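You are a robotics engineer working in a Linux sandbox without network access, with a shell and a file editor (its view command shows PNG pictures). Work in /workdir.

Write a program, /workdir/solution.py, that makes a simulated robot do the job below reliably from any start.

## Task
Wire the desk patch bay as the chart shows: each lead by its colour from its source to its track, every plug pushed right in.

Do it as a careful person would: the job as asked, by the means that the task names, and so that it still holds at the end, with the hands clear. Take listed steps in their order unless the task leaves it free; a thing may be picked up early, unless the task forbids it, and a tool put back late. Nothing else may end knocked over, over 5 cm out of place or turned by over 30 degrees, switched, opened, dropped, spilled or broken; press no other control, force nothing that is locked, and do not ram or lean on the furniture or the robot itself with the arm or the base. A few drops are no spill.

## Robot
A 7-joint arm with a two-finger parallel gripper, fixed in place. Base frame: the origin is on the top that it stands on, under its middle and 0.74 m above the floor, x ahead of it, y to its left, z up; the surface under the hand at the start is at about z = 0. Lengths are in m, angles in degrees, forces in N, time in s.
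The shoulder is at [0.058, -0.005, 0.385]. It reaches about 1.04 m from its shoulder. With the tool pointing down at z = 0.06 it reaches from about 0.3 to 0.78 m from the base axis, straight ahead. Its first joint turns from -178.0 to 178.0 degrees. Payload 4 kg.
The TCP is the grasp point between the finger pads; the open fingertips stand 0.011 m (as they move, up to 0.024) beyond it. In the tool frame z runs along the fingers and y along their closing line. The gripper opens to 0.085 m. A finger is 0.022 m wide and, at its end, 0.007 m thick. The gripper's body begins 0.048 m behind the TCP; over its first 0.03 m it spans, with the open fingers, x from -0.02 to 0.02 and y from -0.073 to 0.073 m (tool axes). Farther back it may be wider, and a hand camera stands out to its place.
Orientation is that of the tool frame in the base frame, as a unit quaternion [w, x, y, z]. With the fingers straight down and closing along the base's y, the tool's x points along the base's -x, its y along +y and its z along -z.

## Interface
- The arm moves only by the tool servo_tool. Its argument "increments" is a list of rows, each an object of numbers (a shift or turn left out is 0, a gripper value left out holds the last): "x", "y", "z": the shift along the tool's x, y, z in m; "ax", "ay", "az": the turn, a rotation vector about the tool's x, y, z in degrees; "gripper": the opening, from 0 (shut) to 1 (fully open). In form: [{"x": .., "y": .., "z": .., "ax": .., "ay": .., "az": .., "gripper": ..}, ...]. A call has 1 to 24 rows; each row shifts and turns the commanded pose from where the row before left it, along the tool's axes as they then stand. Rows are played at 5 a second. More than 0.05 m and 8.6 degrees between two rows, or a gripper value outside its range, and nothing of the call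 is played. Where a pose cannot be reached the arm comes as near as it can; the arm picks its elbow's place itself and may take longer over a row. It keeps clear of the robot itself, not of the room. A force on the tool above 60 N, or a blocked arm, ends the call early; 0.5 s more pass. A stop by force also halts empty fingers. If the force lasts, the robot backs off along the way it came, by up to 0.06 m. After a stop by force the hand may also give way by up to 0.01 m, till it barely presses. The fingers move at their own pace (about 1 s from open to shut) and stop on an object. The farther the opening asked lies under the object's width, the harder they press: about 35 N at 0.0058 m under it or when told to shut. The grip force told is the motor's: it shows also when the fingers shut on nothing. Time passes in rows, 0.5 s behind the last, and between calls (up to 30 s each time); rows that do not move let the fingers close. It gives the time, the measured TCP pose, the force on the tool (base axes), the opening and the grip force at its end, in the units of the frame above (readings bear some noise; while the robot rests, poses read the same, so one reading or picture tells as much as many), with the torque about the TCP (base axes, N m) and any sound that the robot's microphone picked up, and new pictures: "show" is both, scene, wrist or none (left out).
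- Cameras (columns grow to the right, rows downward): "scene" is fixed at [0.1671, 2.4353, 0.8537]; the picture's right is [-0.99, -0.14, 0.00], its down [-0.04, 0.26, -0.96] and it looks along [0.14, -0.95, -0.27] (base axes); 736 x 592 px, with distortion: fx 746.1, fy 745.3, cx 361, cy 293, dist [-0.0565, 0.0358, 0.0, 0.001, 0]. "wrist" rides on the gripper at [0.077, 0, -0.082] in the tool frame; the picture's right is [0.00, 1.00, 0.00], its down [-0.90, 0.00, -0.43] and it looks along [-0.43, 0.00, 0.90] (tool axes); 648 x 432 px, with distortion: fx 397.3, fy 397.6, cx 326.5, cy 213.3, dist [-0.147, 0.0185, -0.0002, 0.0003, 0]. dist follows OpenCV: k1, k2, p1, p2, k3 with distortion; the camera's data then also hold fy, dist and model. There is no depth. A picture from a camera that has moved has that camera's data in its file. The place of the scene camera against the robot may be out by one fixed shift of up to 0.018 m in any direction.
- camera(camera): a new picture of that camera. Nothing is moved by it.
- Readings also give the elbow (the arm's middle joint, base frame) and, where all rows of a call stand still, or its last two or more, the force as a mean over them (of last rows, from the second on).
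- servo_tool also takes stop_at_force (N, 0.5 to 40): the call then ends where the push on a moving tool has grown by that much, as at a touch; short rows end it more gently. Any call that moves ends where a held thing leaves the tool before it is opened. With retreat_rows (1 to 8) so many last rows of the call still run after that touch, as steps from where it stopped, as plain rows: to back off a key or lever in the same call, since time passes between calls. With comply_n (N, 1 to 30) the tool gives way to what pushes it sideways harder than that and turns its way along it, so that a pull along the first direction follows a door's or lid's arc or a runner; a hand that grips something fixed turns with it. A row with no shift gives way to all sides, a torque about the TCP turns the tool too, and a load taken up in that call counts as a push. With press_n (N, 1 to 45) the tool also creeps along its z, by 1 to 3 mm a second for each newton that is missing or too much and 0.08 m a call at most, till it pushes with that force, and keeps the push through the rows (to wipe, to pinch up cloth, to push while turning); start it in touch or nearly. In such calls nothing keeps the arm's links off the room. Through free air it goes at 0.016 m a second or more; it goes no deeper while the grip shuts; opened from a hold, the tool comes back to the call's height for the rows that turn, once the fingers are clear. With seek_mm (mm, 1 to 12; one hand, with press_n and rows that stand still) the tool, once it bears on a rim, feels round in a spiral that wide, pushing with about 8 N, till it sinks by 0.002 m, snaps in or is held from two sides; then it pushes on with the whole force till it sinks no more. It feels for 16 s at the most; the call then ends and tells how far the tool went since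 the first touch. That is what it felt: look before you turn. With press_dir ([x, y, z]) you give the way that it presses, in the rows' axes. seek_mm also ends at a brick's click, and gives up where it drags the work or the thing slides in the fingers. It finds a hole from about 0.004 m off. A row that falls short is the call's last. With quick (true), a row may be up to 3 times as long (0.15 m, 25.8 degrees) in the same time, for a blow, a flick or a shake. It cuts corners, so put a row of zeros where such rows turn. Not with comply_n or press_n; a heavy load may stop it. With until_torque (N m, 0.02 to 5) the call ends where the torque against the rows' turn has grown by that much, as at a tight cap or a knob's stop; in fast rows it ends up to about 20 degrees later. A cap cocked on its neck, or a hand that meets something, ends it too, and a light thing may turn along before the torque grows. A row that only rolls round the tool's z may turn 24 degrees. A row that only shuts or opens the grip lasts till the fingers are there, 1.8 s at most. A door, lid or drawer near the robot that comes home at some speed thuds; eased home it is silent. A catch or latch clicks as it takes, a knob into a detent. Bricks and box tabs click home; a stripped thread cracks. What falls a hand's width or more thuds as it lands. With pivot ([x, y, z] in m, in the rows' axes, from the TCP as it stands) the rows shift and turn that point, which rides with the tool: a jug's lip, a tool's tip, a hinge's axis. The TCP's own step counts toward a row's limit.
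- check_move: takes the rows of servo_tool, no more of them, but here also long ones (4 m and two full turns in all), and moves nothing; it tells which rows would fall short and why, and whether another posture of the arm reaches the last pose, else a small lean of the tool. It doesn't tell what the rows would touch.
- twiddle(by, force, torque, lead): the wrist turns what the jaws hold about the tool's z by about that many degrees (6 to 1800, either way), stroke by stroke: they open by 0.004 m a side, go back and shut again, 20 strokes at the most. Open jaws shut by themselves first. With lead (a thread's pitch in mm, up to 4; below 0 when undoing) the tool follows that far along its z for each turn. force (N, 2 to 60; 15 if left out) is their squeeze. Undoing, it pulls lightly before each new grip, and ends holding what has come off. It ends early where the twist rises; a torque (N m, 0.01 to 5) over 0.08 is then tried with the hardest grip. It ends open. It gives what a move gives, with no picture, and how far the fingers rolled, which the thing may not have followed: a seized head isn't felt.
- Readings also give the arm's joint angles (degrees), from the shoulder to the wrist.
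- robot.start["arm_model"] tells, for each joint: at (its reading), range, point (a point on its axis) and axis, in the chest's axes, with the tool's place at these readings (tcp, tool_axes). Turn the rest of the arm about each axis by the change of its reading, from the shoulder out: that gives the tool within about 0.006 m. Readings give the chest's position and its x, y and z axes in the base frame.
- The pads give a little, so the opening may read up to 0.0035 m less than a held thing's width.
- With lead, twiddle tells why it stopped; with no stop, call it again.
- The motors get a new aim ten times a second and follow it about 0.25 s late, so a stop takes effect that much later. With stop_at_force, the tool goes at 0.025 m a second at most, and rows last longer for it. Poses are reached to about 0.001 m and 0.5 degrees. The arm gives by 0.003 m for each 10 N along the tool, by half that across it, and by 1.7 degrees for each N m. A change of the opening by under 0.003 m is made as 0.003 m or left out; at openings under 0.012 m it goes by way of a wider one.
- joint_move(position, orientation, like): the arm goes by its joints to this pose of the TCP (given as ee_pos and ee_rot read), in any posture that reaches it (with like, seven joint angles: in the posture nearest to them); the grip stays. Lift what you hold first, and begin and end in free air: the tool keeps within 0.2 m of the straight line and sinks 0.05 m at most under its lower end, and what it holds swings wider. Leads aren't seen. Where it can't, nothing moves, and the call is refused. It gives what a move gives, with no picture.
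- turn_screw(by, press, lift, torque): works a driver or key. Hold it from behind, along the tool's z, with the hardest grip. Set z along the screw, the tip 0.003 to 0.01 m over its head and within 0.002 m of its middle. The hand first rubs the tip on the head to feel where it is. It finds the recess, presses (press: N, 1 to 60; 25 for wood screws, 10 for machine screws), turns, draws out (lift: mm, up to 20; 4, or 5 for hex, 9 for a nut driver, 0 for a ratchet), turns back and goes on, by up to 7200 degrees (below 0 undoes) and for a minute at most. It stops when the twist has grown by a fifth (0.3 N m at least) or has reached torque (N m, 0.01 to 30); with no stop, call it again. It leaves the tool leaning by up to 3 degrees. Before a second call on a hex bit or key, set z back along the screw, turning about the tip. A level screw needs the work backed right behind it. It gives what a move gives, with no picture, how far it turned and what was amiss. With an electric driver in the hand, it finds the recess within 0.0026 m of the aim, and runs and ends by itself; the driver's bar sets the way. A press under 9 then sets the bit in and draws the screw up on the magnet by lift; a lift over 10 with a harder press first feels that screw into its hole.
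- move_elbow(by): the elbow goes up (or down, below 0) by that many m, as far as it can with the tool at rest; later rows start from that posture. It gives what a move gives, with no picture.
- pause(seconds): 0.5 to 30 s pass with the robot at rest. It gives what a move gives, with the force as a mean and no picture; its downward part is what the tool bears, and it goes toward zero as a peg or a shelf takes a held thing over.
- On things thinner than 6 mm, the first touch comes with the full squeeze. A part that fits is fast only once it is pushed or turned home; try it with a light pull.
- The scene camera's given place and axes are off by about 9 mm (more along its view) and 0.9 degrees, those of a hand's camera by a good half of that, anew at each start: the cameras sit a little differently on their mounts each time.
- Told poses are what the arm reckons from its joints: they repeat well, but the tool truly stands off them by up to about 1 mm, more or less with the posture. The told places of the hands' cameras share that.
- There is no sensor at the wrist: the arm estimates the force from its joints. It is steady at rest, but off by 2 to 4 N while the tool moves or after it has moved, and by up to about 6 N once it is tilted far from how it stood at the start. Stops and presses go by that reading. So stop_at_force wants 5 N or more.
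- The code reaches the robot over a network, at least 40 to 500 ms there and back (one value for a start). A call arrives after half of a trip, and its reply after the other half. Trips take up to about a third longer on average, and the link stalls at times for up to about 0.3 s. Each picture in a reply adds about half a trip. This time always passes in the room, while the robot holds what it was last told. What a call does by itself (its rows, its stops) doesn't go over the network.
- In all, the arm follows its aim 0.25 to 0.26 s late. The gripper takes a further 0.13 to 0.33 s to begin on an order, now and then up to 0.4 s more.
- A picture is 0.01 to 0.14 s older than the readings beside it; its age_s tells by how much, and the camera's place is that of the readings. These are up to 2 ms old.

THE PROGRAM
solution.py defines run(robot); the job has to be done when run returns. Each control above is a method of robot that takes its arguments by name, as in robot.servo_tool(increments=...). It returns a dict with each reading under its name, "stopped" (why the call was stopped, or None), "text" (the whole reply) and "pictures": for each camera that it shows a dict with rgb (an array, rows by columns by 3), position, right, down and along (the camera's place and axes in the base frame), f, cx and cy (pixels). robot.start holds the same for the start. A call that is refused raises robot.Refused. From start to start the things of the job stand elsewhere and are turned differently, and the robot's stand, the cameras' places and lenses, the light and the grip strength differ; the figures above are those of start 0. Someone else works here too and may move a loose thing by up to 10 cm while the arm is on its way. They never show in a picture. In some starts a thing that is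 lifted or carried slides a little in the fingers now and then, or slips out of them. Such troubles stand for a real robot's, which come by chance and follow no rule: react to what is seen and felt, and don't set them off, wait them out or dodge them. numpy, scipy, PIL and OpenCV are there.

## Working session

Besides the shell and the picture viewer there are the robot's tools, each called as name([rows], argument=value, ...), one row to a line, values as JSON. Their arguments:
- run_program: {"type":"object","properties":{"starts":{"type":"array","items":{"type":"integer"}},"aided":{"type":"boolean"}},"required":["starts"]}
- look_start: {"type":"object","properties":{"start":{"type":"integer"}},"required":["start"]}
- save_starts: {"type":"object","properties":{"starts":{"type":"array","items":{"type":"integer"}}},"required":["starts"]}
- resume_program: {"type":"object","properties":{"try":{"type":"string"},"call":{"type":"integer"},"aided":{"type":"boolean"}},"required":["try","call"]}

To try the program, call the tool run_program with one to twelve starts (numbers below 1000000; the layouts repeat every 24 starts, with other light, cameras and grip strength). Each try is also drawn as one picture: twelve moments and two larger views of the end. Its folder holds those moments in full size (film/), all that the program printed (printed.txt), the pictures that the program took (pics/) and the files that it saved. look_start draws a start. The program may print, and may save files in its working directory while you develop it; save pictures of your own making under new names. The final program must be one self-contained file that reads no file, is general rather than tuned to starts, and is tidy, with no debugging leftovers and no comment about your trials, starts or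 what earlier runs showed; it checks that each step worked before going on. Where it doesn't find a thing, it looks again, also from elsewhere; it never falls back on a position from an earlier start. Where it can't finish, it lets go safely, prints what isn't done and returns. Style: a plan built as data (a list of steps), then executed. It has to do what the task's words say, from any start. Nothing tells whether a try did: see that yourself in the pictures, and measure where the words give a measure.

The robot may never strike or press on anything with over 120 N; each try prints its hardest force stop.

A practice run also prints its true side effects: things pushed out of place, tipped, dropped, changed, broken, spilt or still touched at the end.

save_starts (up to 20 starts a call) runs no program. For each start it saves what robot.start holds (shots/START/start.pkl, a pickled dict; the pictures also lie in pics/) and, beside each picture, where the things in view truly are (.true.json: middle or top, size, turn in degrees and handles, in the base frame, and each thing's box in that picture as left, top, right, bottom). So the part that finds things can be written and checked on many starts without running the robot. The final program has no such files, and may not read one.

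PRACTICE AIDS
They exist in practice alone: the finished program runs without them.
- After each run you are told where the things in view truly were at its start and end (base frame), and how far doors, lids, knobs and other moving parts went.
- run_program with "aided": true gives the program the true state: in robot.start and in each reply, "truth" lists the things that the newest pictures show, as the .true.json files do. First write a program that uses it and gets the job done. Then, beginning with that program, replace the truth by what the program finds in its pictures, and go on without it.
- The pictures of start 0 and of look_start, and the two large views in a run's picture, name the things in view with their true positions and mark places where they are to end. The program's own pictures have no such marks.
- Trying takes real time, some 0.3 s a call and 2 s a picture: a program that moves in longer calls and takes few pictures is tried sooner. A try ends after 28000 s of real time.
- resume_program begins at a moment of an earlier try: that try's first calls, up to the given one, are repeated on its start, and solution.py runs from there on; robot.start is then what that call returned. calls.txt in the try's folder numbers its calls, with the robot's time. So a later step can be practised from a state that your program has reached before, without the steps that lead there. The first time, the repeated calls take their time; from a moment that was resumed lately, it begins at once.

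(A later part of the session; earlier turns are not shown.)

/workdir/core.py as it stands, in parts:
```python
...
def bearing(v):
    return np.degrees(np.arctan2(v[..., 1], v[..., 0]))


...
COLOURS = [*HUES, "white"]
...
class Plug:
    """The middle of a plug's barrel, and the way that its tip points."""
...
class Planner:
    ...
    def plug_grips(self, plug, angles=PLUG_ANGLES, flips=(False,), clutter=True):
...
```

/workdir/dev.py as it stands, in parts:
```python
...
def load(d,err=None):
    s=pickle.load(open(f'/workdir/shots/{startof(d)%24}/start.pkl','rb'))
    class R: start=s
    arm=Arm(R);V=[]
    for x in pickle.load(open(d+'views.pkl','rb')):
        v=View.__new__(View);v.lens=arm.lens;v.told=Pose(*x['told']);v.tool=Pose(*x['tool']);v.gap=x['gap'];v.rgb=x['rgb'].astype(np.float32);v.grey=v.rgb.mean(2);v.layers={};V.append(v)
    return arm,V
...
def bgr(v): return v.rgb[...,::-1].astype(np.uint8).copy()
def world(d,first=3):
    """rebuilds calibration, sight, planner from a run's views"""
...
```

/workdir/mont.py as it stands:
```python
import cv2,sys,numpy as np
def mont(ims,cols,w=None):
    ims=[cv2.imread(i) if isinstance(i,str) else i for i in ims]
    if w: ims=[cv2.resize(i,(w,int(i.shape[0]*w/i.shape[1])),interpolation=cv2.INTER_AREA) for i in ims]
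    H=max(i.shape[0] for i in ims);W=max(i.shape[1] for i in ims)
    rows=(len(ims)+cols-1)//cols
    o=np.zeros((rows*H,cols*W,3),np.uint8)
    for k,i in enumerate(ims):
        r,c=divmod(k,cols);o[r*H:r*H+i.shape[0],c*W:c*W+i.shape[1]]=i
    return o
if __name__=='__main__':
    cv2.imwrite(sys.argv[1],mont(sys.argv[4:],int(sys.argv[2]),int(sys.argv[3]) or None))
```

run_program(starts=[0,1,2,3,4,5,6,7,8,9,10,11], aided=true)

```text
start 0: the program ran to its end; ended at 109 s after 82 calls; force stops 0; side effects: none; picture: runs/019_start0/film.png
truly, at the start (base frame, m): red patch lead middle [0.79, -0.105, 0.003]; red plug middle [0.743, 0.003, 0.006], turned -146.0 degrees; red plug middle [0.706, -0.022, 0.006], turned -146.0 degrees; yellow patch lead middle [0.29, -0.167, 0.003]; yellow plug middle [0.307, -0.051, 0.006], turned -154.0 degrees; yellow plug middle [0.266, -0.07, 0.006], turned -154.0 degrees; green patch lead middle [0.95, -0.222, 0.003]; green plug middle [0.931, -0.106, 0.006], turned -160.0 degrees; green plug middle [0.889, -0.121, 0.006], turned -160.0 degrees; blue patch lead middle [0.184, -0.148, 0.003]; blue plug middle [0.18, -0.03, 0.006], turned -167.0 degrees; blue plug middle [0.136, -0.041, 0.006], turned -167.0 degrees; white patch lead middle [0.134, -0.256, 0.004]; white plug middle [0.173, -0.145, 0.007], turned 171.0 degrees; white plug middle [0.13, -0.137, 0.006], turned 171.0 degrees; orange patch lead middle [0.654, -0.148, 0.003]
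truly, at the end (base frame, m): red patch lead middle [0.79, -0.105, 0.003]; red plug middle [0.743, 0.003, 0.006], turned -146.0 degrees; red plug middle [0.706, -0.022, 0.006], turned -146.0 degrees; yellow patch lead middle [0.29, -0.167, 0.003]; yellow plug middle [0.307, -0.051, 0.006], turned -154.0 degrees; yellow plug middle [0.266, -0.07, 0.006], turned -154.0 degrees; green patch lead middle [0.95, -0.222, 0.003]; green plug middle [0.931, -0.106, 0.006], turned -160.0 degrees; green plug middle [0.889, -0.121, 0.006], turned -160.0 degrees; blue patch lead middle [0.184, -0.148, 0.003]; blue plug middle [0.18, -0.03, 0.006], turned -167.0 degrees; blue plug middle [0.136, -0.041, 0.006], turned -167.0 degrees; white patch lead middle [0.134, -0.256, 0.004]; white plug middle [0.173, -0.145, 0.007], turned 171.0 degrees; white plug middle [0.13, -0.137, 0.006], turned 171.0 degrees; orange patch lead middle [0.654, -0.148, 0.003]

start 1: the program ran to its end; ended at 104 s after 73 calls; force stops 0; side effects: none; picture: runs/019_start1/film.png
truly, at the start (base frame, m): red patch lead middle [0.409, 0.105, 0.003]; red plug middle [0.307, 0.046, 0.006], turned -49.0 degrees; red plug middle [0.336, 0.012, 0.006], turned -49.0 degrees; yellow patch lead middle [0.679, -0.316, 0.003]; yellow plug middle [0.565, -0.319, 0.006], turned -44.0 degrees; yellow plug middle [0.598, -0.35, 0.006], turned -44.0 degrees; green patch lead middle [0.368, 0.213, 0.003]; green plug middle [0.252, 0.19, 0.006], turned -67.0 degrees; green plug middle [0.269, 0.148, 0.006], turned -68.0 degrees; blue patch lead middle [0.818, -0.509, 0.003]; blue plug middle [0.701, -0.523, 0.006], turned -73.0 degrees; blue plug middle [0.714, -0.565, 0.006], turned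 -73.0 degrees; white patch lead middle [0.932, -0.267, 0.003]; white plug middle [0.824, -0.314, 0.006], turned -55.0 degrees; white plug middle [0.849, -0.351, 0.006], turned -55.0 degrees; orange patch lead middle [0.384, -0.049, 0.003]
truly, at the end (base frame, m): red patch lead middle [0.409, 0.105, 0.003]; red plug middle [0.307, 0.046, 0.006], turned -49.0 degrees; red plug middle [0.336, 0.012, 0.006], turned -49.0 degrees; yellow patch lead middle [0.679, -0.316, 0.003]; yellow plug middle [0.565, -0.319, 0.006], turned -44.0 degrees; yellow plug middle [0.598, -0.35, 0.006], turned -44.0 degrees; green patch lead middle [0.368, 0.213, 0.003]; green plug middle [0.252, 0.19, 0.006], turned -67.0 degrees; green plug middle [0.269, 0.148, 0.006], turned -68.0 degrees; blue patch lead middle [0.818, -0.509, 0.003]; blue plug middle [0.701, -0.523, 0.006], turned -73.0 degrees; blue plug middle [0.714, -0.565, 0.006], turned -73.0 degrees; white patch lead middle [0.932, -0.267, 0.003]; white plug middle [0.824, -0.314, 0.006], turned -55.0 degrees; white plug middle [0.849, -0.351, 0.006], turned -55.0 degrees; orange patch lead middle [0.384, -0.049, 0.003]

start 2: the program ran to its end; ended at 132 s after 82 calls; force stops 0; side effects: none; picture: runs/019_start2/film.png
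truly, at the start (base frame, m): red patch lead middle [0.39, 0.154, 0.005]; red plug middle [0.272, 0.158, 0.006], turned -81.0 degrees; red plug middle [0.278, 0.119, 0.007], turned -81.0 degrees; yellow patch lead middle [0.688, -0.288, 0.003]; yellow plug middle [0.57, -0.287, 0.006], turned -80.0 degrees; yellow plug middle [0.578, -0.331, 0.006], turned -80.0 degrees; green patch lead middle [0.334, 0.239, 0.003]; green plug middle [0.216, 0.246, 0.006], turned -82.0 degrees; green plug middle [0.222, 0.202, 0.006], turned -82.0 degrees; blue patch lead middle [0.803, -0.395, 0.003]; blue plug middle [0.698, -0.45, 0.006], turned -52.0 degrees; blue plug middle [0.726, -0.485, 0.006], turned -52.0 degrees; white patch lead middle [0.802, -0.229, 0.004]; white plug middle [0.71, -0.301, 0.008], turned -39.0 degrees; white plug middle [0.74, -0.331, 0.006], turned -42.0 degrees; orange patch lead middle [0.384, 0.116, 0.003]
truly, at the end (base frame, m): red patch lead middle [0.39, 0.154, 0.005]; red plug middle [0.272, 0.158, 0.006], turned -81.0 degrees; red plug middle [0.278, 0.119, 0.007], turned -81.0 degrees; yellow patch lead middle [0.688, -0.288, 0.003]; yellow plug middle [0.57, -0.287, 0.006], turned -80.0 degrees; yellow plug middle [0.578, -0.331, 0.006], turned -80.0 degrees; green patch lead middle [0.334, 0.239, 0.003]; green plug middle [0.216, 0.246, 0.006], turned -82.0 degrees; green plug middle [0.222, 0.202, 0.006], turned -82.0 degrees; blue patch lead middle [0.803, -0.395, 0.003]; blue plug middle [0.698, -0.45, 0.006], turned -52.0 degrees; blue plug middle [0.726, -0.485, 0.006], turned -52.0 degrees; white patch lead middle [0.802, -0.229, 0.004]; white plug middle [0.71, -0.301, 0.008], turned -39.0 degrees; white plug middle [0.74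, -0.331, 0.006], turned -42.0 degrees; orange patch lead middle [0.384, 0.116, 0.003]

start 3: the program ran to its end; ended at 112 s after 79 calls; force stops 0; side effects: none; picture: runs/019_start3/film.png
truly, at the start (base frame, m): red patch lead middle [0.29, 0.048, 0.003]; red plug middle [0.173, 0.03, 0.006], turned -70.0 degrees; red plug middle [0.188, -0.012, 0.006], turned -70.0 degrees; yellow patch lead middle [0.677, -0.236, 0.003]; yellow plug middle [0.565, -0.273, 0.006], turned -61.0 degrees; yellow plug middle [0.587, -0.312, 0.006], turned -61.0 degrees; green patch lead middle [0.347, 0.324, 0.003]; green plug middle [0.25, 0.257, 0.006], turned -44.0 degrees; green plug middle [0.282, 0.225, 0.006], turned -44.0 degrees; blue patch lead middle [0.873, -0.276, 0.003]; blue plug middle [0.819, -0.381, 0.006], turned -16.0 degrees; blue plug middle [0.862, -0.393, 0.006], turned -16.0 degrees; white patch lead middle [0.753, -0.288, 0.003]; white plug middle [0.646, -0.337, 0.006], turned -54.0 degrees; white plug middle [0.673, -0.374, 0.006], turned -54.0 degrees; orange patch lead middle [0.471, 0.158, 0.003]
truly, at the end (base frame, m): red patch lead middle [0.29, 0.048, 0.003]; red plug middle [0.173, 0.03, 0.006], turned -70.0 degrees; red plug middle [0.188, -0.012, 0.006], turned -70.0 degrees; yellow patch lead middle [0.677, -0.236, 0.003]; yellow plug middle [0.565, -0.273, 0.006], turned -61.0 degrees; yellow plug middle [0.587, -0.312, 0.006], turned -61.0 degrees; green patch lead middle [0.347, 0.324, 0.003]; green plug middle [0.25, 0.257, 0.006], turned -44.0 degrees; green plug middle [0.282, 0.225, 0.006], turned -44.0 degrees; blue patch lead middle [0.873, -0.276, 0.003]; blue plug middle [0.819, -0.381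, 0.006], turned -16.0 degrees; blue plug middle [0.862, -0.393, 0.006], turned -16.0 degrees; white patch lead middle [0.753, -0.288, 0.003]; white plug middle [0.646, -0.337, 0.006], turned -54.0 degrees; white plug middle [0.673, -0.374, 0.006], turned -54.0 degrees; orange patch lead middle [0.471, 0.158, 0.003]

start 4: the program ran to its end; ended at 119 s after 76 calls; force stops 0; side effects: none; picture: runs/019_start4/film.png
truly, at the start (base frame, m): red patch lead middle [0.755, 0.265, 0.003]; red plug middle [0.718, 0.378, 0.006], turned -150.0 degrees; red plug middle [0.679, 0.356, 0.006], turned -151.0 degrees; yellow patch lead middle [0.349, 0.032, 0.025]; yellow plug middle [0.27, 0.112, 0.006], turned -124.0 degrees; yellow plug middle [0.246, 0.074, 0.007], turned -124.0 degrees; green patch lead middle [0.902, 0.33, 0.003]; green plug middle [0.831, 0.424, 0.006], turned -131.0 degrees; green plug middle [0.801, 0.391, 0.006], turned -131.0 degrees; blue plug middle [0.233, -0.284, 0.006], turned -120.0 degrees; white patch lead middle [0.424, -0.178, 0.003]; white plug middle [0.317, -0.129, 0.006], turned -103.0 degrees; orange patch lead middle [0.513, 0.189, 0.024]; orange plug middle [0.552, 0.293, 0.007], turned -166.0 degrees; orange plug middle [0.508, 0.28, 0.007], turned -162.0 degrees
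truly, at the end (base frame, m): red patch lead middle [0.755, 0.265, 0.003]; red plug middle [0.718, 0.378, 0.006], turned -150.0 degrees; red plug middle [0.679, 0.356, 0.006], turned -151.0 degrees; yellow patch lead middle [0.349, 0.032, 0.025]; yellow plug middle [0.27, 0.112, 0.006], turned -124.0 degrees; yellow plug middle [0.246, 0.074, 0.007], turned -124.0 degrees; green patch lead middle [0.902, 0.33, 0.003]; green plug middle [0.831, 0.424, 0.006], turned -131.0 degrees; green plug middle [0.801, 0.391, 0.006], turned -131.0 degrees; blue patch lead middle [0.345, -0.323, 0.003]; blue plug middle [0.255, -0.245, 0.006], turned -120.0 degrees; blue plug middle [0.233, -0.284, 0.006], turned -120.0 degrees; white patch lead middle [0.424, -0.178, 0.003]; white plug middle [0.317, -0.129, 0.006], turned -103.0 degrees; white plug middle [0.307, -0.173, 0.006], turned -103.0 degrees; orange patch lead middle [0.513, 0.189, 0.024]

start 5: the program ran to its end; ended at 109 s after 77 calls; force stops 0; side effects: none; picture: runs/019_start5/film.png
truly, at the start (base frame, m): red patch lead middle [0.822, 0.286, 0.005]; red plug middle [0.775, 0.397, 0.007], turned -147.0 degrees; red plug middle [0.726, 0.356, 0.006], turned -138.0 degrees; yellow patch lead middle [0.322, -0.034, 0.003]; yellow plug middle [0.314, 0.084, 0.006], turned -165.0 degrees; yellow plug middle [0.27, 0.072, 0.006], turned -165.0 degrees; green patch lead middle [0.788, 0.384, 0.003]; green plug middle [0.711, 0.474, 0.006], turned -128.0 degrees; green plug middle [0.683, 0.439, 0.006], turned -129.0 degrees; blue patch lead middle [0.325, -0.198, 0.003]; white patch lead middle [0.464, -0.183, 0.003]; white plug middle [0.365, -0.118, 0.006], turned -112.0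 degrees; white plug middle [0.348, -0.16, 0.006], turned -112.0 degrees; orange patch lead middle [0.673, 0.267, 0.005]; orange plug middle [0.62, 0.318, 0.007], turned -170.0 degrees; orange plug middle [0.575, 0.317, 0.007], turned -167.0 degrees
truly, at the end (base frame, m): red patch lead middle [0.822, 0.286, 0.005]; red plug middle [0.775, 0.397, 0.007], turned -147.0 degrees; yellow patch lead middle [0.322, -0.034, 0.003]; yellow plug middle [0.314, 0.084, 0.006], turned -165.0 degrees; yellow plug middle [0.27, 0.072, 0.006], turned -165.0 degrees; green patch lead middle [0.788, 0.384, 0.003]; blue patch lead middle [0.325, -0.198, 0.003]; blue plug middle [0.222, -0.139, 0.006], turned -109.0 degrees; blue plug middle [0.208, -0.182, 0.006], turned -109.0 degrees; white patch lead middle [0.464, -0.183, 0.003]; white plug middle [0.365, -0.118, 0.006], turned -112.0 degrees; white plug middle [0.348, -0.16, 0.006], turned -112.0 degrees; orange patch lead middle [0.673, 0.267, 0.005]; orange plug middle [0.62, 0.318, 0.007], turned -170.0 degrees; orange plug middle [0.575, 0.317, 0.007], turned -167.0 degrees; workshop stock box middle [0.401, -0.542, 0.04], turned -134.0 degrees

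start 6: the program ran to its end; ended at 144 s after 77 calls; force stops 0; side effects: none; picture: runs/019_start6/film.png
truly, at the start (base frame, m): red patch lead middle [0.884, -0.317, 0.003]; red plug middle [0.889, -0.199, 0.007], turned -171.0 degrees; red plug middle [0.845, -0.205, 0.006], turned -172.0 degrees; yellow patch lead middle [0.329, -0.101, 0.003]; yellow plug middle [0.325, 0.018, 0.006], turned -151.0 degrees; yellow plug middle [0.286, -0.003, 0.006], turned -151.0 degrees; green patch lead middle [0.912, -0.191, 0.003]; green plug middle [0.934, -0.094, 0.006], turned 154.0 degrees; green plug middle [0.894, -0.074, 0.006], turned 154.0 degrees; blue patch lead middle [0.147, -0.102, 0.003]; blue plug middle [0.174, 0.015, 0.006], turned -178.0 degrees; white patch lead middle [0.209, -0.196, 0.003]; white plug middle [0.224, -0.078, 0.006], turned -176.0 degrees; white plug middle [0.179, -0.082, 0.006], turned -176.0 degrees; orange patch lead middle [0.77, -0.119, 0.003]; orange plug middle [0.764, -0.001, 0.006], turned -166.0 degrees
truly, at the end (base frame, m): red patch lead middle [0.884, -0.317, 0.003]; red plug middle [0.889, -0.199, 0.007], turned -171.0 degrees; red plug middle [0.845, -0.205, 0.006], turned -172.0 degrees; yellow patch lead middle [0.329, -0.101, 0.003]; yellow plug middle [0.325, 0.018, 0.006], turned -151.0 degrees; yellow plug middle [0.286, -0.003, 0.006], turned -151.0 degrees; green patch lead middle [0.912, -0.191, 0.003]; green plug middle [0.934, -0.094, 0.006], turned 154.0 degrees; green plug middle [0.894, -0.074, 0.006], turned 154.0 degrees; blue patch lead middle [0.147, -0.102, 0.003]; blue plug middle [0.174, 0.015, 0.006], turned -178.0 degrees; blue plug middle [0.129,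 0.013, 0.006], turned -178.0 degrees; white patch lead middle [0.209, -0.196, 0.003]; white plug middle [0.224, -0.078, 0.006], turned -176.0 degrees; white plug middle [0.179, -0.082, 0.006], turned -176.0 degrees; orange patch lead middle [0.77, -0.119, 0.003]

start 7: the program ran to its end; ended at 125 s after 85 calls; force stops 0; side effects: none; picture: runs/019_start7/film.png
truly, at the start (base frame, m): red patch lead middle [0.625, 0.416, 0.003]; red plug middle [0.57, 0.52, 0.006], turned -141.0 degrees; red plug middle [0.535, 0.492, 0.006], turned -141.0 degrees; yellow patch lead middle [0.299, 0.085, 0.003]; yellow plug middle [0.22, 0.174, 0.006], turned -125.0 degrees; green patch lead middle [0.801, 0.389, 0.003]; green plug middle [0.754, 0.498, 0.006], turned -145.0 degrees; green plug middle [0.717, 0.472, 0.006], turned -145.0 degrees; white plug middle [0.277, -0.004, 0.007], turned -141.0 degrees; orange patch lead middle [0.645, 0.317, 0.003]; orange plug middle [0.581, 0.406, 0.006], turned -146.0 degrees; orange plug middle [0.544, 0.381, 0.006], turned -146.0 degrees
truly, at the end (base frame, m): red patch lead middle [0.625, 0.416, 0.003]; red plug middle [0.57, 0.52, 0.006], turned -141.0 degrees; red plug middle [0.535, 0.492, 0.006], turned -141.0 degrees; yellow patch lead middle [0.299, 0.085, 0.003]; yellow plug middle [0.22, 0.174, 0.006], turned -125.0 degrees; yellow plug middle [0.195, 0.137, 0.006], turned -125.0 degrees; green patch lead middle [0.801, 0.389, 0.003]; green plug middle [0.754, 0.498, 0.006], turned -145.0 degrees; green plug middle [0.717, 0.472, 0.006], turned -145.0 degrees; blue patch lead middle [0.267, -0.145, 0.005]; blue plug middle [0.162, -0.092, 0.007], turned -107.0 degrees; blue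 plug middle [0.149, -0.136, 0.007], turned -105.0 degrees; white patch lead middle [0.337, -0.109, 0.006]; white plug middle [0.277, -0.004, 0.007], turned -141.0 degrees; white plug middle [0.247, -0.037, 0.007], turned -140.0 degrees; orange patch lead middle [0.645, 0.317, 0.003]

start 8: the program ran to its end; ended at 159 s after 110 calls; force stops 0; side effects: none; picture: runs/019_start8/film.png
truly, at the start (base frame, m): red patch lead middle [0.713, 0.306, 0.003]; yellow patch lead middle [0.434, -0.222, 0.003]; yellow plug middle [0.362, -0.129, 0.007], turned -131.0 degrees; yellow plug middle [0.333, -0.162, 0.006], turned -132.0 degrees; green patch lead middle [0.905, 0.274, 0.003]; white patch lead middle [0.283, -0.065, 0.003]; orange patch lead middle [0.568, 0.224, 0.003]
truly, at the end (base frame, m): red patch lead middle [0.713, 0.306, 0.003]; yellow patch lead middle [0.434, -0.222, 0.003]; yellow plug middle [0.362, -0.129, 0.007], turned -131.0 degrees; yellow plug middle [0.333, -0.162, 0.006], turned -132.0 degrees; green patch lead middle [0.905, 0.274, 0.003]; blue patch lead middle [0.231, -0.256, 0.003]; blue plug middle [0.156, -0.165, 0.006], turned -130.0 degrees; white patch lead middle [0.283, -0.065, 0.003]; white plug middle [0.19, 0.009, 0.006], turned -117.0 degrees; white plug middle [0.17, -0.031, 0.006], turned -117.0 degrees; orange patch lead middle [0.568, 0.224, 0.003]

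start 9: the program ran to its end; ended at 132 s after 77 calls; force stops 0; side effects: none; picture: runs/019_start9/film.png
truly, at the start (base frame, m): red patch lead middle [0.255, 0.12, 0.003]; red plug middle [0.159, 0.051, 0.006], turned -43.0 degrees; red plug middle [0.192, 0.02, 0.006], turned -43.0 degrees; yellow patch lead middle [0.641, -0.231, 0.003]; yellow plug middle [0.54, -0.295, 0.006], turned -28.0 degrees; yellow plug middle [0.58, -0.316, 0.006], turned -28.0 degrees; green patch lead middle [0.345, 0.22, 0.003]; green plug middle [0.227, 0.23, 0.006], turned -84.0 degrees; green plug middle [0.232, 0.185, 0.006], turned -84.0 degrees; blue patch lead middle [0.62, -0.326, 0.003]; blue plug middle [0.562, -0.43, 0.006], turned -14.0 degrees; blue plug middle [0.606, -0.441, 0.006], turned -14.0 degrees; white patch lead middle [0.774, -0.292, 0.003]; white plug middle [0.685, -0.37, 0.006], turned -38.0 degrees; white plug middle [0.721, -0.397, 0.006], turned -38.0 degrees; orange patch lead middle [0.418, 0.094, 0.004]
truly, at the end (base frame, m): red patch lead middle [0.255, 0.12, 0.003]; red plug middle [0.192, 0.02, 0.006], turned -43.0 degrees; yellow patch lead middle [0.641, -0.231, 0.003]; yellow plug middle [0.54, -0.295, 0.006], turned -28.0 degrees; yellow plug middle [0.58, -0.316, 0.006], turned -28.0 degrees; green patch lead middle [0.345, 0.22, 0.003]; green plug middle [0.227, 0.23, 0.006], turned -84.0 degrees; green plug middle [0.232, 0.185, 0.006], turned -84.0 degrees; blue patch lead middle [0.62, -0.326, 0.003]; blue plug middle [0.562, -0.43, 0.006], turned -14.0 degrees; blue plug middle [0.606, -0.441, 0.006], turned -14.0 degrees; white patch lead middle [0.774, -0.292, 0.003]; white plug middle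 [0.685, -0.37, 0.006], turned -38.0 degrees; white plug middle [0.721, -0.397, 0.006], turned -38.0 degrees; orange patch lead middle [0.418, 0.094, 0.004]; orange plug middle [0.325, 0.036, 0.006], turned -58.0 degrees

start 10: the program ran to its end; ended at 111 s after 78 calls; force stops 0; side effects: none; picture: runs/019_start10/film.png
truly, at the start (base frame, m): red patch lead middle [0.128, 0.365, 0.006]; red plug middle [0.131, 0.245, 0.007], turned 10.0 degrees; red plug middle [0.172, 0.257, 0.006], turned 12.0 degrees; yellow patch lead middle [0.719, 0.197, 0.003]; yellow plug middle [0.654, 0.098, 0.006], turned -22.0 degrees; yellow plug middle [0.696, 0.082, 0.006], turned -22.0 degrees; green patch lead middle [0.087, 0.395, 0.003]; green plug middle [0.05, 0.284, 0.006], turned -29.0 degrees; blue patch lead middle [0.851, 0.184, 0.003]; blue plug middle [0.847, 0.065, 0.006], turned 13.0 degrees; blue plug middle [0.89, 0.075, 0.006], turned 13.0 degrees; white patch lead middle [0.792, 0.276, 0.003]; white plug middle [0.768, 0.161, 0.006], turned 0.0 degrees; white plug middle [0.813, 0.16, 0.006], turned 0.0 degrees; orange patch lead middle [0.292, 0.191, 0.003]; orange plug middle [0.304, 0.081, 0.006], turned 5.0 degrees
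truly, at the end (base frame, m): red patch lead middle [0.128, 0.365, 0.006]; red plug middle [0.131, 0.245, 0.007], turned 10.0 degrees; red plug middle [0.172, 0.257, 0.006], turned 12.0 degrees; yellow patch lead middle [0.719, 0.197, 0.003]; yellow plug middle [0.654, 0.098, 0.006], turned -22.0 degrees; yellow plug middle [0.696, 0.082, 0.006], turned -22.0 degrees; green patch lead middle [0.087, 0.395, 0.003]; green plug middle [0.05, 0.284, 0.006], turned -29.0 degrees; blue patch lead middle [0.851, 0.184, 0.003]; blue plug middle [0.847, 0.065, 0.006], turned 13.0 degrees; blue plug middle [0.89, 0.075, 0.006], turned 13.0 degrees; white patch lead middle [0.792, 0.276, 0.003]; white plug middle [0.768, 0.161, 0.006], turned 0.0 degrees; white plug middle [0.813, 0.16, 0.006], turned 0.0 degrees; orange patch lead middle [0.292, 0.191, 0.003]; orange plug middle [0.304, 0.081, 0.006], turned 5.0 degrees

start 11: the program ran to its end; ended at 152 s after 86 calls; force stops 0; side effects: none; picture: runs/019_start11/film.png
truly, at the start (base frame, m): red patch lead middle [0.34, 0.501, 0.003]; red plug middle [0.225, 0.528, 0.006], turned -92.0 degrees; red plug middle [0.223, 0.483, 0.006], turned -92.0 degrees; yellow patch lead middle [0.463, -0.102, 0.003]; yellow plug middle [0.359, -0.046, 0.006], turned -108.0 degrees; yellow plug middle [0.346, -0.089, 0.006], turned -108.0 degrees; green patch lead middle [0.424, 0.626, 0.003]; green plug middle [0.31, 0.657, 0.006], turned -94.0 degrees; green plug middle [0.307, 0.613, 0.006], turned -94.0 degrees; blue patch lead middle [0.396, -0.279, 0.003]; blue plug middle [0.291, -0.226, 0.006], turned -106.0 degrees; blue plug middle [0.278, -0.269, 0.006], turned -106.0 degrees; white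 patch lead middle [0.301, -0.122, 0.003]; white plug middle [0.185, -0.096, 0.006], turned -89.0 degrees; white plug middle [0.186, -0.141, 0.006], turned -89.0 degrees; orange patch lead middle [0.225, 0.353, 0.003]
truly, at the end (base frame, m): red patch lead middle [0.34, 0.501, 0.003]; red plug middle [0.225, 0.528, 0.006], turned -92.0 degrees; red plug middle [0.223, 0.483, 0.006], turned -92.0 degrees; yellow patch lead middle [0.463, -0.102, 0.003]; yellow plug middle [0.359, -0.046, 0.006], turned -108.0 degrees; yellow plug middle [0.346, -0.089, 0.006], turned -108.0 degrees; green patch lead middle [0.424, 0.626, 0.003]; green plug middle [0.31, 0.657, 0.006], turned -94.0 degrees; green plug middle [0.307, 0.613, 0.006], turned -94.0 degrees; blue patch lead middle [0.396, -0.279, 0.003]; blue plug middle [0.291, -0.226, 0.006], turned -106.0 degrees; blue plug middle [0.278, -0.269, 0.006], turned -106.0 degrees; white patch lead middle [0.301, -0.122, 0.003]; white plug middle [0.185, -0.096, 0.006], turned -89.0 degrees; white plug middle [0.186, -0.141, 0.006], turned -89.0 degrees; orange patch lead middle [0.225, 0.353, 0.003]
```

```bash
cd /workdir && cat > t8.py <<'E'
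from dev import *
import sys
for s in map(int,sys.argv[1:]):
    d=lastof(s,'019')
    arm,V,room,sight,pl=world(d)
    F=pickle.load(open(d+'found.pkl','rb'))
    out=[]
    for c in COLOURS:
        if c not in F: out.append(c+':NONE');continue
        P=[Plug(*x) for x in F[c][0]];pl.views=[V[i] for i in F[c][1]]
        G=[g for p in P for g in pl.plug_grips(p)]
        G2=[g for p in P for g in pl.plug_grips(p,range(30,151,10),(0,1))]
        t='%s:%d'%(c[0],len(P))
        if G: 
            g=min(G,key=lambda g:g.cost);t+=' D%d/%.1f'%(g.angle,g.cost)
        if G2 and (not G or g.cost>1.5):
            g=min(G2,key=lambda g:g.cost);t+=' S%d/%.1f'%(g.angle,g.cost)
        if not G2: t+=' XX%s'%[np.round(p.middle[:2],2).tolist() for p in P]
        out.append(t)
    print(s,np.round(sight.bay.p[:2],2),round(bearing(sight.bay.R[:,0])),' | '.join(out))
E
cat >> dev.py <<'E'
def lastof(s,pre=''): return sorted(glob.glob(f'/workdir/runs/{pre}*_start{s}/'))[-1]
E
python3 t8.py 0 1 2 3 4 5 6 7 8 9 10 11; grep -h '^.*plugs' runs/019_start*/log.txt | grep -o 'err \[[^]]*\]' | tr -d 'er[]' | awk '{print sqrt($1^2+$2^2+$3^2)}' | sort -n | awk '{a[NR]=$1} END{print NR,a[int(NR/2)],a[int(NR*.8)],a[int(NR*.9)],a[NR]}'; grep -h '!' runs/019_start*/log.txt
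```

```text
0 [ 0.48 -0.21] 180 r:2 S100/0.0 | o:2 D60/0.2 | y:2 D60/0.5 | g:2 XX[[0.89, -0.13], [0.94, -0.12]] | b:2 D30/1.7 S30/1.7 | w:2 XX[[0.17, -0.16], [0.13, -0.15]]
1 [ 0.59 -0.15] -45 r:2 D60/0.4 | o:2 D60/0.1 | y:2 D60/0.8 | g:2 D60/0.5 | b:2 XX[[0.71, -0.52], [0.73, -0.56]] | w:2 S150/1.8
2 [ 0.52 -0.08] -45 r:2 D60/0.4 | o:2 D55/1.2 | y:2 S80/0.0 | g:2 D60/0.3 | b:2 XX[[0.74, -0.47], [0.71, -0.44]] | w:2 S120/0.8
3 [ 0.52 -0.08] -45 r:2 D60/0.3 | o:2 D60/1.4 | y:2 S120/0.0 | g:2 D60/0.6 | b:2 XX[[0.82, -0.37], [0.87, -0.38]] | w:2 S90/0.0
4 [0.52 0.08] -135 r:2 S90/0.4 | o:2 D60/0.9 | y:2 D60/0.2 | g:2 XX[[0.84, 0.41], [0.81, 0.38]] | b:2 D60/0.5 | w:2 D60/0.5
5 [0.56 0.12] -135 r:2 XX[[0.73, 0.35], [0.78, 0.39]] | o:2 S120/0.0 | y:2 D55/0.1 | g:2 XX[[0.72, 0.47], [0.69, 0.43]] | b:2 D60/0.4 | w:2 D60/0.7
6 [ 0.53 -0.16] 180 r:2 XX[[0.85, -0.22], [0.89, -0.21]] | o:2 S90/0.0 | y:2 D60/0.2 | g:2 XX[[0.93, -0.11], [0.89, -0.09]] | b:2 XX[[0.17, 0.0], [0.13, -0.0]] | w:2 D60/0.2
7 [0.49 0.19] -135 r:2 D60/0.1 | o:2 S130/0.2 | y:2 D55/0.1 | g:2 XX[[0.72, 0.46], [0.76, 0.49]] | b:2 D60/0.3 | w:2 D60/0.2
8 [0.49 0.05] -135 r:2 S90/0.0 | o:2 D60/0.2 | y:2 D60/0.6 | g:2 XX[[0.81, 0.32], [0.84, 0.36]] | b:2 D50/0.7 | w:2 D60/0.3
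9 [ 0.52 -0.08] -45 r:2 D60/1.0 | o:2 S80/0.8 | y:2 D60/0.6 | g:2 D60/0.3 | b:2 D60/0.0 | w:2 S100/0.7
10 [0.47 0.26] 0 r:2 D60/1.1 | o:2 D60/0.3 | y:2 D60/1.4 | g:2 D60/0.4 | b:2 XX[[0.89, 0.09], [0.84, 0.08]] | w:2 S130/0.4
11 [0.31 0.18] -90 r:2 D60/0.1 | o:2 D60/1.0 | y:2 D60/0.6 | g:2 S90/0.0 | b:2 D60/0.4 | w:2 D60/0.3
250 2.20227 3.54683 4.70106 64.78
```

```bash
cd /workdir && python3 - <<'E'
from dev import *
arm,V=load('/workdir/runs/018_start1/')
ims=[cv2.resize(bgr(V[i])[100:400,180:480],None,fx=2,fy=2,interpolation=cv2.INTER_CUBIC) for i in (15,19)]
cv2.imwrite('v/m1.png',np.hstack(ims))
E
```

```text
(no output)
```

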